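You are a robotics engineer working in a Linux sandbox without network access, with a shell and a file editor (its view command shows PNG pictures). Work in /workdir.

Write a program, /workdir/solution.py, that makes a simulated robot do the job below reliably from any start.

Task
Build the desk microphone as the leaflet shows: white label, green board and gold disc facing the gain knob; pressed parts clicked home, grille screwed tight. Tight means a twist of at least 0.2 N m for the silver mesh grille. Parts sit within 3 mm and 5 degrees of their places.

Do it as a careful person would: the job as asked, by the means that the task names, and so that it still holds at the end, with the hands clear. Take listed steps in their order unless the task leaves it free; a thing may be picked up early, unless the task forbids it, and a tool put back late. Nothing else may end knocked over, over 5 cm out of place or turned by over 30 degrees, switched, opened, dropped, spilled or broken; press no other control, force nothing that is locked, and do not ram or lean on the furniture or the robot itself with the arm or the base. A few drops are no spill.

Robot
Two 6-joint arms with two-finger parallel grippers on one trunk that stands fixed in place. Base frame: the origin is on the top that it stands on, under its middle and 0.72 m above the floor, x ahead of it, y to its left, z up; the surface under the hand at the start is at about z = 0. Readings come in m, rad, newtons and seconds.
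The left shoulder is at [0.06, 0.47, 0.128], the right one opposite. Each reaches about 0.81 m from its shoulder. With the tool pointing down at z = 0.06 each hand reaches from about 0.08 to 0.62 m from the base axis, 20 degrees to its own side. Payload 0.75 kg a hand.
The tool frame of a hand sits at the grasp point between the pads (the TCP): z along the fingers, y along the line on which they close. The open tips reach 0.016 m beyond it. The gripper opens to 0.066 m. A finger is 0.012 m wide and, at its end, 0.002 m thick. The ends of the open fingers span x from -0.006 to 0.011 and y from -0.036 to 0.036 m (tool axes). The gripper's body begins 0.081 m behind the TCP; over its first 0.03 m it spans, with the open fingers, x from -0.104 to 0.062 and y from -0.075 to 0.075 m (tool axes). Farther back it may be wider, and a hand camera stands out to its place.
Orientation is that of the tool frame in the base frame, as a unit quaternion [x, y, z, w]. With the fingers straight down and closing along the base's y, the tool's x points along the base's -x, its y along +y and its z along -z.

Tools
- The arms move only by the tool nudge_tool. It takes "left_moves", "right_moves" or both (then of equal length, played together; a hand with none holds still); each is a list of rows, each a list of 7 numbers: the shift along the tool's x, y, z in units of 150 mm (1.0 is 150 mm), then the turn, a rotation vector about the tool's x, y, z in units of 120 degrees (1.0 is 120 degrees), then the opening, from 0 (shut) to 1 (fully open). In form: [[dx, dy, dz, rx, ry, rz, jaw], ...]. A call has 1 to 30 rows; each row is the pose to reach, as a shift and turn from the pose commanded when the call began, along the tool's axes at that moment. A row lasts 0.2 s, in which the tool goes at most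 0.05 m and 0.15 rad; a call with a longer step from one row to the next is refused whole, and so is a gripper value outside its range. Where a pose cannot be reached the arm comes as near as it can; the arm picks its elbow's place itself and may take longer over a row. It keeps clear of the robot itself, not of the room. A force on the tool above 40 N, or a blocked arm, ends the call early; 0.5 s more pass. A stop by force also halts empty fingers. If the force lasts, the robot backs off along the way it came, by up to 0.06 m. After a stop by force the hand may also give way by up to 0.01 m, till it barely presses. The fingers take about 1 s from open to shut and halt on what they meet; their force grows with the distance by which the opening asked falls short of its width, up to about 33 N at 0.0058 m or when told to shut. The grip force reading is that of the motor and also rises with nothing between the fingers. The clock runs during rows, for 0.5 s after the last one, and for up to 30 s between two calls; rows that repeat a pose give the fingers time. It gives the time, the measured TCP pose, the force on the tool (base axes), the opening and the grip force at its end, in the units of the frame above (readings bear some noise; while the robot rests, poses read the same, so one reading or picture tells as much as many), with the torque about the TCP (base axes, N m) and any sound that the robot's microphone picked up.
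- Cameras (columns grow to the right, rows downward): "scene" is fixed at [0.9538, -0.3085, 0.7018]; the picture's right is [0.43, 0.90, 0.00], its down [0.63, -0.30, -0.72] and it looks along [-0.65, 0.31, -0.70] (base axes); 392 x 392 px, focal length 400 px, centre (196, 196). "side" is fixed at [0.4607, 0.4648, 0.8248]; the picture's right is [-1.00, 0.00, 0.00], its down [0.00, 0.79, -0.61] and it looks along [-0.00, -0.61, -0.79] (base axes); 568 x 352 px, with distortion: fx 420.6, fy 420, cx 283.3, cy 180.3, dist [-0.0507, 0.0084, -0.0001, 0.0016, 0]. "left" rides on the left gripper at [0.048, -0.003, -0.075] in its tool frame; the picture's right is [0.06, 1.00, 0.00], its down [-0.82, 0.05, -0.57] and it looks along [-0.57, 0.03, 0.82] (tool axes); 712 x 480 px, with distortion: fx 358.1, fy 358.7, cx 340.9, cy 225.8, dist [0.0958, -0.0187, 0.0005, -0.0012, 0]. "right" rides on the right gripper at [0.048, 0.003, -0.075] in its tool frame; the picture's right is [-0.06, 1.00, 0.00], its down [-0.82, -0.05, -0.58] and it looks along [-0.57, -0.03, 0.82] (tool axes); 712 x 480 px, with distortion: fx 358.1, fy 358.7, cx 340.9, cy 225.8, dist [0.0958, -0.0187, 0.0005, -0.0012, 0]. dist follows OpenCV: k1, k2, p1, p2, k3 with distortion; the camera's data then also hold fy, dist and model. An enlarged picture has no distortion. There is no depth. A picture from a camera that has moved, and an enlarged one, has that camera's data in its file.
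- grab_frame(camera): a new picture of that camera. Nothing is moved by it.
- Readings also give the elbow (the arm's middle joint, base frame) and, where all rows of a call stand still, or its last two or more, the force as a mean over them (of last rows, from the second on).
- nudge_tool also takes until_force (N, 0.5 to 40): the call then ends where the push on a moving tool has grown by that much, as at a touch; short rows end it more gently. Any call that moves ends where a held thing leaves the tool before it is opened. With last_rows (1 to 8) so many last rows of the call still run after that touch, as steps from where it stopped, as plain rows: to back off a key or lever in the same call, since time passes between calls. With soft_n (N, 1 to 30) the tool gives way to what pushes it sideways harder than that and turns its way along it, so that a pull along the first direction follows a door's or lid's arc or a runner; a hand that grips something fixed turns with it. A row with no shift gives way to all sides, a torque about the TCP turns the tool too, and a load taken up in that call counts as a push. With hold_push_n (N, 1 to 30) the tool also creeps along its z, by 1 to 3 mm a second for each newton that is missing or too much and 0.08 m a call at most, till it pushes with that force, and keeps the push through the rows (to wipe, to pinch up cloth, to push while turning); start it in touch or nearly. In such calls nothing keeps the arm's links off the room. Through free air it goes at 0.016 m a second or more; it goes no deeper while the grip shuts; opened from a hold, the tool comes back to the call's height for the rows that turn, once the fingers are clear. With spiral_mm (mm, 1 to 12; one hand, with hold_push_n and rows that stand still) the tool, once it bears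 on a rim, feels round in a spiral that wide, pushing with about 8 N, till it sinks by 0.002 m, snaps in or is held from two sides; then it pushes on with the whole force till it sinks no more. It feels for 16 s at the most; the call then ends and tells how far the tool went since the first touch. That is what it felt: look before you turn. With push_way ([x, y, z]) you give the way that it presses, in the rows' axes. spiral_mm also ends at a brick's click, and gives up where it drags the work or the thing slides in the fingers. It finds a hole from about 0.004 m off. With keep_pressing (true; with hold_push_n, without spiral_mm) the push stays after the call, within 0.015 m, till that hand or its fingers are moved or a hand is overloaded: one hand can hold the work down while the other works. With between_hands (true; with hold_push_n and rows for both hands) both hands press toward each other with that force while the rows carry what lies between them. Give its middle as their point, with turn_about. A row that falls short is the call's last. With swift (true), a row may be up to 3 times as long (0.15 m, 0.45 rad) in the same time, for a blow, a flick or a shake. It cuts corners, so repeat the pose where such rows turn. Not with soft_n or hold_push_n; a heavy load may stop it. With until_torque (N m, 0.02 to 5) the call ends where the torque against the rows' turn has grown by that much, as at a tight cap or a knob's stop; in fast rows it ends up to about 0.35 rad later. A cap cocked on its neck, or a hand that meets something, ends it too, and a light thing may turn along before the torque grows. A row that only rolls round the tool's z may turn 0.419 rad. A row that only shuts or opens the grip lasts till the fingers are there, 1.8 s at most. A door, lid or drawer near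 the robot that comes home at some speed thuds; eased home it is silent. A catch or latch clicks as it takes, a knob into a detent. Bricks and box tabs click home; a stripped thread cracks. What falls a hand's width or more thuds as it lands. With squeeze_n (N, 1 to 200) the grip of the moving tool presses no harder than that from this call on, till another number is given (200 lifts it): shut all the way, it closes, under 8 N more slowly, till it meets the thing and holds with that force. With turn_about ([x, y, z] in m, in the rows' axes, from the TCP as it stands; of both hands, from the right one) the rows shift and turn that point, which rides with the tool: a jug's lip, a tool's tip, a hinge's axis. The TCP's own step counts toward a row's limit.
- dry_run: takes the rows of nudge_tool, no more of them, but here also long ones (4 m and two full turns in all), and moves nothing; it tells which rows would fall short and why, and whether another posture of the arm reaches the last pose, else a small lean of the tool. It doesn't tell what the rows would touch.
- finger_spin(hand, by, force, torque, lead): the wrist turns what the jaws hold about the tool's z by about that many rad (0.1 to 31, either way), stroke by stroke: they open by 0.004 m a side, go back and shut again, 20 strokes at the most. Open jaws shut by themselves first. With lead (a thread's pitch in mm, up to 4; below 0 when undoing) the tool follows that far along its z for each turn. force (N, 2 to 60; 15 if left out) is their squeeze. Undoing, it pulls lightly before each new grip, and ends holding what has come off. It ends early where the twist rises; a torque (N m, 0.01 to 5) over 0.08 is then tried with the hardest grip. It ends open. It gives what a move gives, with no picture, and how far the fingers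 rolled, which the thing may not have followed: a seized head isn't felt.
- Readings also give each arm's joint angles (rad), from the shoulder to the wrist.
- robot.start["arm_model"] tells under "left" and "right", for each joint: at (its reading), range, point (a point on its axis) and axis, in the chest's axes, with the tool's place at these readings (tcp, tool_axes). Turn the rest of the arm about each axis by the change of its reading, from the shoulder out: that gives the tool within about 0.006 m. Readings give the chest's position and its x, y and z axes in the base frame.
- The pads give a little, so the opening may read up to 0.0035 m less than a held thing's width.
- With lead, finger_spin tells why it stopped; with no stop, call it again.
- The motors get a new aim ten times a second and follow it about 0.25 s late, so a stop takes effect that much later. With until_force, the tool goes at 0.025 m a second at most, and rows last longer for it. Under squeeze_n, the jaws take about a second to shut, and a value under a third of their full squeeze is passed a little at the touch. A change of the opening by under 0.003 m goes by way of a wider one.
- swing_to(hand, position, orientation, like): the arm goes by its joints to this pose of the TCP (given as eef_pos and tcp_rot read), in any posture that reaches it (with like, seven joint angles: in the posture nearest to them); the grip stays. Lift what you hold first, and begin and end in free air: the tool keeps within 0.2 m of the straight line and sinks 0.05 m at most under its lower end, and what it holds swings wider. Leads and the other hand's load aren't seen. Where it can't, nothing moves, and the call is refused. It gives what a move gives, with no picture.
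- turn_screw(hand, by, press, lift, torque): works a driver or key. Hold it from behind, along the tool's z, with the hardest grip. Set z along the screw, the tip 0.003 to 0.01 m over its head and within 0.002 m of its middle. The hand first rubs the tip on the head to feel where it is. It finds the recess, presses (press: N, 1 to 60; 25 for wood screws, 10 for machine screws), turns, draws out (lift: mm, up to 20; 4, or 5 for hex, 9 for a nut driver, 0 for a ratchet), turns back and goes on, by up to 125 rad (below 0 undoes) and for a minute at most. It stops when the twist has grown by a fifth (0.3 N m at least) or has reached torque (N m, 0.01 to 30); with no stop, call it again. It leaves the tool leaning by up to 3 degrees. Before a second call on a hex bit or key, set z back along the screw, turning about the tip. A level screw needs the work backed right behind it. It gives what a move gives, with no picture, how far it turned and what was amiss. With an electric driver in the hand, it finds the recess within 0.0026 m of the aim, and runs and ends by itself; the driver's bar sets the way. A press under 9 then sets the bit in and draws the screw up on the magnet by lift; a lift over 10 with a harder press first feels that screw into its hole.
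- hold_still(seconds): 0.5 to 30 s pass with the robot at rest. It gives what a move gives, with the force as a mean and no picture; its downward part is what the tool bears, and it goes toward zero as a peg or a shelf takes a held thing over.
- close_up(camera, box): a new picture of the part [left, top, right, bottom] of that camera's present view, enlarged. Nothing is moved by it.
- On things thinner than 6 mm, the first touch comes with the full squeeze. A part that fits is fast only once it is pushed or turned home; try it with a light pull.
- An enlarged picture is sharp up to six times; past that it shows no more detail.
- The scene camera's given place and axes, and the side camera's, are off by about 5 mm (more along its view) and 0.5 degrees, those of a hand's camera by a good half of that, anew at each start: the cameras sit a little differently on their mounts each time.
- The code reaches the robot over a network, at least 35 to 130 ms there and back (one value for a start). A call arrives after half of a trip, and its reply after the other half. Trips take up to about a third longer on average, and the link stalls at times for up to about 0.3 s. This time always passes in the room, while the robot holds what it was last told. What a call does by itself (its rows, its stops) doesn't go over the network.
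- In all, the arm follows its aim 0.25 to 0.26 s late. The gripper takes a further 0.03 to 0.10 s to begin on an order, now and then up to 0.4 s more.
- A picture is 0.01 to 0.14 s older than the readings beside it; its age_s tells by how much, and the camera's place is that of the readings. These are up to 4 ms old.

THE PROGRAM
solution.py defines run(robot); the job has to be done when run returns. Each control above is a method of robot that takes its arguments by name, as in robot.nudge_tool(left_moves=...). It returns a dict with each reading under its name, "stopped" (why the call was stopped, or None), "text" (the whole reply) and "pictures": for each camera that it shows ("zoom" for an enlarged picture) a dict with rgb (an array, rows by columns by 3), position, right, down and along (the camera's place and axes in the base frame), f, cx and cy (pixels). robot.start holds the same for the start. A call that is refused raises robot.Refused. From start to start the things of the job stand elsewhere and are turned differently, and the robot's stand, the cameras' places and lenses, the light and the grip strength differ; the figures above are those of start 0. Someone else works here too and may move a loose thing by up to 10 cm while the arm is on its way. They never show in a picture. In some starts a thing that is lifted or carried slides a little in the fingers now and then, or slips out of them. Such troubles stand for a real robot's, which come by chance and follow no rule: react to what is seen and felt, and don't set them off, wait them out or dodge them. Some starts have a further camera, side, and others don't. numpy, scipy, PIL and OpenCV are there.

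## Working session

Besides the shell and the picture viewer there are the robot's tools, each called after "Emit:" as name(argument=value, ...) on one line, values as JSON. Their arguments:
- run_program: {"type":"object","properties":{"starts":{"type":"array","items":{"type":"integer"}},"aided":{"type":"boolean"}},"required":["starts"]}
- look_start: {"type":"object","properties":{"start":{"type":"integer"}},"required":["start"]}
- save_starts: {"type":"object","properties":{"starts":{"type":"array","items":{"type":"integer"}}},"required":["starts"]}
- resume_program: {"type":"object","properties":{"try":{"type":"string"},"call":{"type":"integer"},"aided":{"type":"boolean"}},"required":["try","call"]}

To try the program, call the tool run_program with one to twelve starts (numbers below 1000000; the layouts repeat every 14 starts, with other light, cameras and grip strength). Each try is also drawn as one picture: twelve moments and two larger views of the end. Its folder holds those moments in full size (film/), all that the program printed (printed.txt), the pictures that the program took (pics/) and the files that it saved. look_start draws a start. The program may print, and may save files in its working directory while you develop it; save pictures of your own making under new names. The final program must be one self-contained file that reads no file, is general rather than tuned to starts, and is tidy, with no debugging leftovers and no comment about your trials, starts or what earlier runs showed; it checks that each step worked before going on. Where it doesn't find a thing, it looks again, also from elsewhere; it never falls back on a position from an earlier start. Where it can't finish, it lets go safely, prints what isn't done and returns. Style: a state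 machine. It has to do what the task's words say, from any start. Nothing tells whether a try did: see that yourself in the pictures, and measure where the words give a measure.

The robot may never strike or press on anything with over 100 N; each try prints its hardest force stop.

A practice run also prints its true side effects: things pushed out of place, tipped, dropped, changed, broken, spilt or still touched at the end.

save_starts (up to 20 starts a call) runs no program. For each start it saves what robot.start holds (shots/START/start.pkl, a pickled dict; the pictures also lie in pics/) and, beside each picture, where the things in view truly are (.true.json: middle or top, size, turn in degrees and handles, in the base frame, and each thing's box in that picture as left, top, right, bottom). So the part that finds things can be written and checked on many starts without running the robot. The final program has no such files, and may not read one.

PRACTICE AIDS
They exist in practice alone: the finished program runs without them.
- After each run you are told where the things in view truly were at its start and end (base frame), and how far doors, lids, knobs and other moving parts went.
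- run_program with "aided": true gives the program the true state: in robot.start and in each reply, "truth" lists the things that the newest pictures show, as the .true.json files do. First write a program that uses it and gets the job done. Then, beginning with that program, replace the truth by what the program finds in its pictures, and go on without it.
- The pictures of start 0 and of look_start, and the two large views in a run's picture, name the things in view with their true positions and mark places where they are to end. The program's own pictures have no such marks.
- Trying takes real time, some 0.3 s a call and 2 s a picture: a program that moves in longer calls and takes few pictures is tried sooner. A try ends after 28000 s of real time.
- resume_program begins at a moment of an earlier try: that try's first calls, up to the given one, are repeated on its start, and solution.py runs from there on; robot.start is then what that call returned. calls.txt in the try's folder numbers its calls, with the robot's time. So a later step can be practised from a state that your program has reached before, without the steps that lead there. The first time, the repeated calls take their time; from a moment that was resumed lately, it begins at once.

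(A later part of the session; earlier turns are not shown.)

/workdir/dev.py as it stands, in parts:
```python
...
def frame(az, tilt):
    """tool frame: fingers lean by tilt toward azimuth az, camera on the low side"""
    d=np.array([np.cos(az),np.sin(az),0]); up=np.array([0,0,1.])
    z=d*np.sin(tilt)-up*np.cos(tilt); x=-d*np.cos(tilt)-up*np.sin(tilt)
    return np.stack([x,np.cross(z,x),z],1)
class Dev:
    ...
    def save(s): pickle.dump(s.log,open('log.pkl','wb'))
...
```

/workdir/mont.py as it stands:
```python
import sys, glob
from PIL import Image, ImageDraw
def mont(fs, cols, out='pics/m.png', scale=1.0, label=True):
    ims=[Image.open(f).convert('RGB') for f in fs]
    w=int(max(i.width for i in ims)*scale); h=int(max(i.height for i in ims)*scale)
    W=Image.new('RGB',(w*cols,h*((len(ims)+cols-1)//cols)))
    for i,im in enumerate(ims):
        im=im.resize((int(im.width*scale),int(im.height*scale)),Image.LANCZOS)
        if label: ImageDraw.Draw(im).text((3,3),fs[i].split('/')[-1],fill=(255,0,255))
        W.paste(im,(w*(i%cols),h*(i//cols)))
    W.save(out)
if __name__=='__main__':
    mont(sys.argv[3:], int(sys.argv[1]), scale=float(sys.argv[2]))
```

Emit:
run_program(starts=[0,13], aided=true)

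```text
start 0: the program ran to its end; ended at 207 s after 217 calls; force stops 0; side effects: none; picture: runs/005_start0/film.png
truly, at the start (base frame, m): microphone desk stand middle [0.36, -0.074, 0.037], turned 136.0 degrees; blue body tube middle [0.584, -0.18, 0.032], turned 136.0 degrees; gold trim ring middle [0.315, 0.081, 0.012], turned 136.0 degrees; red foam windscreen middle [0.247, 0.148, 0.036], turned 136.0 degrees; orange gain knob middle [0.509, -0.107, 0.014], turned 136.0 degrees; black shock mount middle [0.446, -0.186, 0.023], turned 136.0 degrees; microphone chassis middle [0.514, -0.252, 0.056], turned 136.0 degrees; gold microphone capsule middle [0.246, 0.01, 0.027], turned 136.0 degrees; silver mesh grille middle [0.178, 0.076, 0.036], turned 136.0 degrees; leaflet middle [0.2, -0.284, 0.133], turned 129.0 degrees; microphone kit board middle [0.388, -0.045, 0.004], turned 136.0 degrees
truly, at the end (base frame, m): microphone desk stand middle [0.36, -0.074, 0.037], turned 136.0 degrees; blue body tube middle [0.584, -0.18, 0.032], turned 136.0 degrees; gold trim ring middle [0.315, 0.081, 0.012], turned 136.0 degrees; red foam windscreen middle [0.247, 0.148, 0.036], turned 136.0 degrees; orange gain knob middle [0.509, -0.107, 0.014], turned 136.0 degrees; black shock mount middle [0.459, -0.119, 0.023], turned 136.0 degrees; microphone chassis middle [0.514, -0.252, 0.056], turned 136.0 degrees; gold microphone capsule middle [0.246, 0.01, 0.027], turned 136.0 degrees; silver mesh grille middle [0.178, 0.076, 0.036], turned 136.0 degrees; leaflet middle [0.2, -0.284, 0.133], turned 129.0 degrees; orange t-shirt middle [0.573, -0.514, 0.028], its own corners (two of the hem, then the upper outer ends) [[0.684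, -0.469, 0.002], [0.53, -0.476, 0.001], [0.558, -0.475, 0.017], [0.657, -0.544, 0.001]], the middle of its top edge [0.509, -0.546, 0.006], 21% lying open
right stand 30 0 0.2 None
right stand 20 -60 0.2 None
right stand 20 60 0.2 None
right stand 0 0 0.17 None
right knob 30 0 0.24 None
right knob 20 -60 0.24 None
no right knob 20 60
no right knob 0 0
right mount 30 0 0.17 None
right mount 20 -60 0.24 None
right mount 20 60 0.2 None
right mount 0 0 0.17 None
right chassis 30 0 0.17 None
right chassis 20 -60 0.17 None
right chassis 20 60 0.17 None
right chassis 0 0 0.2 None
right tube 30 0 0.24 None
right tube 20 -60 0.2 None
no right tube 20 60
no right tube 0 0
left stand 30 0 0.2 None
left stand 20 -60 0.2 None
left stand 20 60 0.2 None
no left stand 0 0
left ring 30 0 0.24 None
left ring 20 -60 0.15 None
left ring 20 60 0.17 None
left ring 0 0 0.15 None
left capsule 30 0 0.24 None
left capsule 20 -60 0.15 None
left capsule 20 60 0.2 None
left capsule 0 0 0.17 None
left grille 30 0 0.17 None
left grille 20 -60 0.2 None
left grille 20 60 0.17 None
left grille 0 0 0.17 None
left foam 30 0 0.17 None
left foam 20 -60 0.2 None
left foam 20 60 0.2 None
left foam 0 0 0.17 None

start 13: the program ran to its end; ended at 220 s after 229 calls; force stops 0; side effects: none; picture: runs/005_start13/film.png
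truly, at the start (base frame, m): microphone desk stand middle [0.274, -0.014, 0.037], turned 48.0 degrees; blue body tube middle [0.174, -0.241, 0.032], turned 48.0 degrees; gold trim ring middle [0.427, 0.035, 0.012], turned 48.0 degrees; red foam windscreen middle [0.492, 0.105, 0.036], turned 48.0 degrees; orange gain knob middle [0.245, -0.164, 0.014], turned 48.0 degrees; black shock mount middle [0.165, -0.104, 0.023], turned 48.0 degrees; microphone chassis middle [0.101, -0.174, 0.056], turned 48.0 degrees; gold microphone capsule middle [0.354, 0.103, 0.027], turned 48.0 degrees; silver mesh grille middle [0.418, 0.173, 0.036], turned 48.0 degrees; leaflet middle [0.154, 0.234, 0.133], turned 47.0 degrees; microphone kit board middle [0.303, -0.041, 0.004], turned 48.0 degrees; folded purple t-shirt middle [0.502, 0.461, 0.031], turned 46.0 degrees; folded purple t-shirt middle [0.503, 0.453, 0.01], turned 44.0 degrees
truly, at the end (base frame, m): microphone desk stand middle [0.274, -0.014, 0.037], turned 48.0 degrees; blue body tube middle [0.174, -0.241, 0.032], turned 48.0 degrees; gold trim ring middle [0.427, 0.035, 0.012], turned 48.0 degrees; red foam windscreen middle [0.492, 0.105, 0.036], turned 48.0 degrees; orange gain knob middle [0.245, -0.164, 0.014], turned 48.0 degrees; black shock mount middle [0.165, -0.104, 0.023], turned 48.0 degrees; microphone chassis middle [0.101, -0.174, 0.056], turned 48.0 degrees; gold microphone capsule middle [0.354, 0.103, 0.027], turned 48.0 degrees; silver mesh grille middle [0.418, 0.173, 0.036], turned 48.0 degrees; leaflet middle [0.154, 0.234, 0.133], turned 47.0 degrees; folded purple t-shirt middle [0.502, 0.461, 0.031], turned 46.0 degrees; folded purple t-shirt middle [0.503, 0.453, 0.01], turned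 44.0 degrees; teal t-shirt middle [0.341, 0.633, 0.028], its own corners (two of the hem, then the upper outer ends) [[0.296, 0.744, 0.002], [0.303, 0.589, 0.001], [0.302, 0.618, 0.017], [0.371, 0.717, 0.001]], the middle of its top edge [0.374, 0.568, 0.006], 21% lying open
right stand 30 0 0.2 None
right stand 20 -60 0.2 None
right stand 20 60 0.2 None
right stand 0 0 0.17 None
right knob 30 0 0.24 None
no right knob 20 -60
right knob 20 60 0.15 None
right knob 0 0 0.15 None
right mount 30 0 0.24 None
no right mount 20 -60
right mount 20 60 0.17 None
right mount 0 0 0.15 None
right chassis 30 0 0.17 None
right chassis 20 -60 0.17 None
right chassis 20 60 0.17 None
right chassis 0 0 0.2 None
right tube 30 0 0.17 None
right tube 20 -60 0.17 None
right tube 20 60 0.17 None
right tube 0 0 0.17 None
left stand 30 0 0.2 None
left stand 20 -60 0.2 None
left stand 20 60 0.2 None
left stand 0 0 0.17 None
left ring 30 0 0.24 None
left ring 20 -60 0.24 None
left ring 20 60 0.15 None
left ring 0 0 0.2 None
left capsule 30 0 0.15 None
left capsule 20 -60 0.15 None
left capsule 20 60 0.15 None
left capsule 0 0 0.17 None
left grille 30 0 0.17 None
left grille 20 -60 0.17 None
left grille 20 60 0.17 None
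left grille 0 0 0.17 None
left foam 30 0 0.24 None
left foam 20 -60 0.2 None
left foam 20 60 0.2 None
no left foam 0 0
```

```bash
cd /workdir
cat > data.py <<'E'
import pickle, glob, json, numpy as np, cv2
def load(run):
    """list of (log entry, camera dict with rgb)"""
    log=pickle.load(open(run+'/log.pkl','rb'))
    fs=sorted(f for f in glob.glob(run+'/pics/*.png') if not f.split('/')[-1].startswith('000_'))
    es=[e for e in log if e['pics']]
    assert len(fs)==len(es),(len(fs),len(es))
    out=[]
    for e,f in zip(es,fs):
        c=dict(list(e['pics'].values())[0]); c['file']=f; out.append((e,c))
    return out
def rgb(c): return cv2.imread(c['file'])[:,:,::-1].copy()
E
python3 - <<'E'
from data import *
from mont import mont
D=load('runs/005_start13')
fs=[c['file'] for e,c in D if e.get('part') in('stand','knob','mount')]
print([(e['part'],c['file'][-12:-9]) for e,c in D if e.get('part')])
mont(fs[:9],3,scale=0.75)
E
```

```text
[('stand', '011'), ('stand', '018'), ('stand', '025'), ('stand', '032'), ('knob', '039'), ('knob', '046'), ('knob', '053'), ('mount', '060'), ('mount', '067'), ('mount', '074'), ('chassis', '081'), ('chassis', '088'), ('chassis', '095'), ('chassis', '102'), ('tube', '109'), ('tube', '116'), ('tube', '123'), ('tube', '130'), ('stand', '138'), ('stand', '145'), ('stand', '152'), ('stand', '158'), ('ring', '165'), ('ring', '172'), ('ring', '179'), ('ring', '185'), ('capsule', '192'), ('capsule', '199'), ('capsule', '205'), ('capsule', '212'), ('grille', '218'), ('grille', '225'), ('grille', '232'), ('grille', '238'), ('foam', '245'), ('foam', '251'), ('foam', '258')]
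```

View /workdir/pics/m.png

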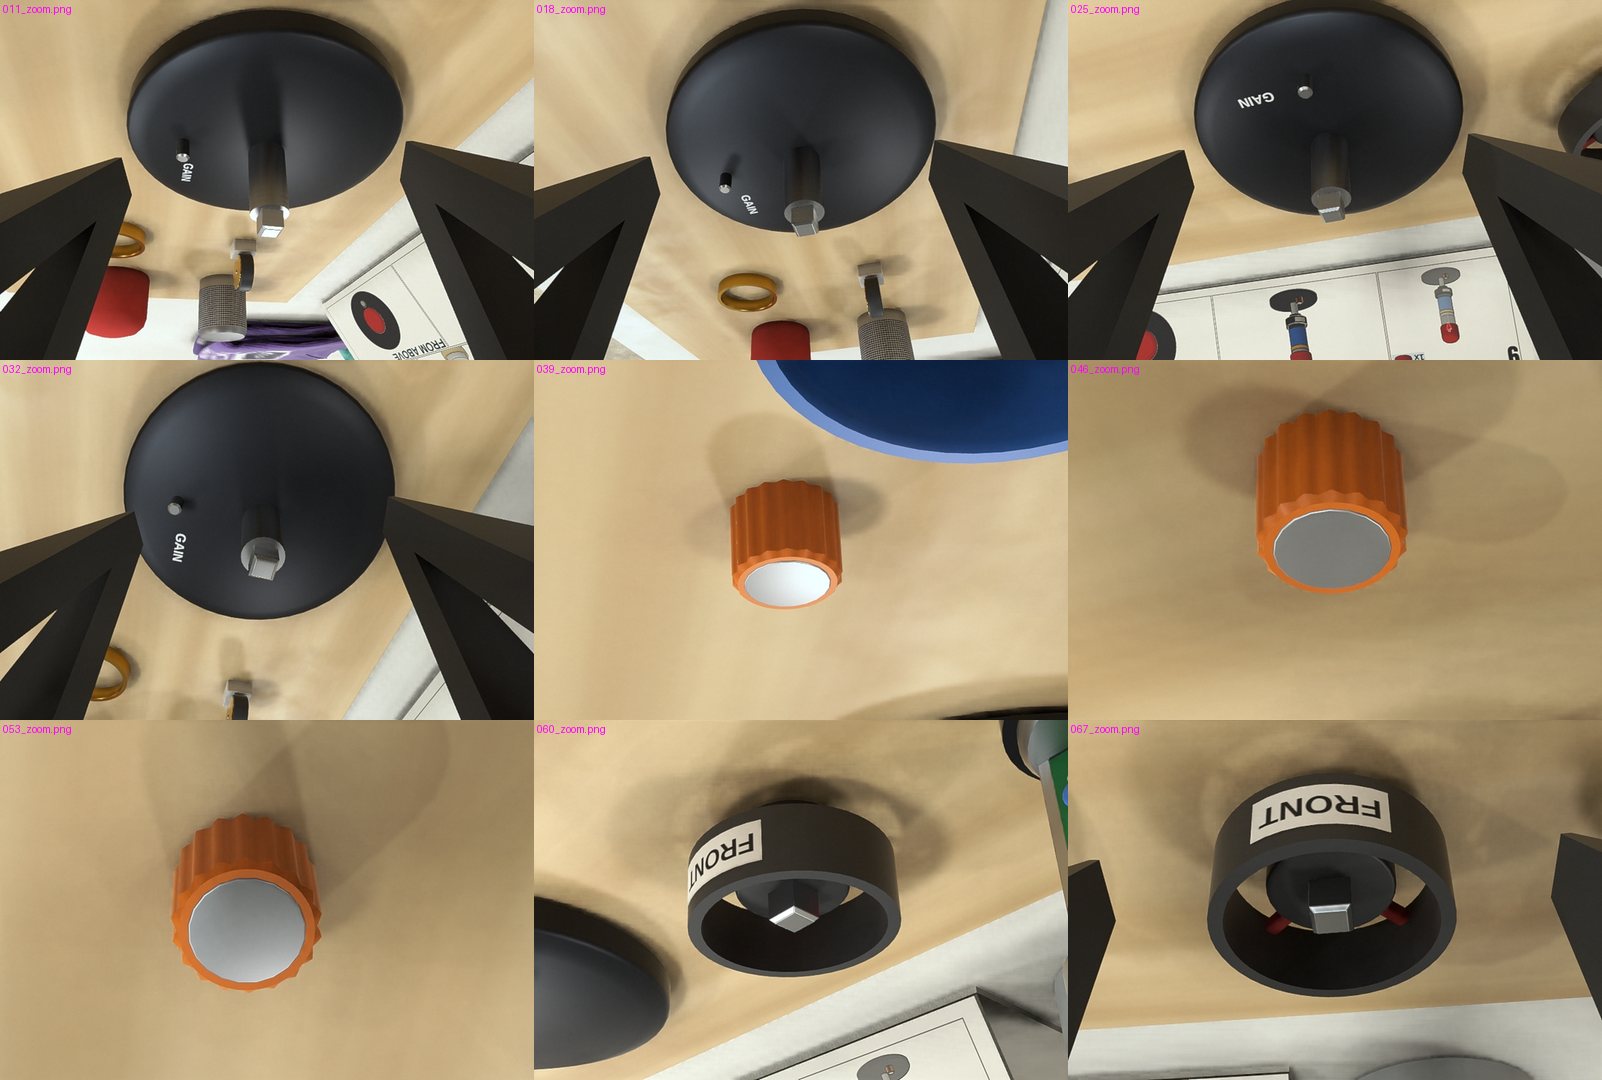

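```bash
cd /workdir; python3 - <<'E'
from PIL import Image
def crop(run,n,box):
    return Image.open(f'runs/{run}/pics/{n:03d}_zoom.png').rotate(180).crop(box)
W=Image.new('RGB',(400*4,480*3))
for i,n in enumerate([81,88,95,116,179,192,199,205,218,225,238,251]):
    W.paste(crop('005_start13',n,(156,0,556,480)),(400*(i%4),480*(i//4)))
W.save('pics/m.png')
E
```

```text
(no output)
```

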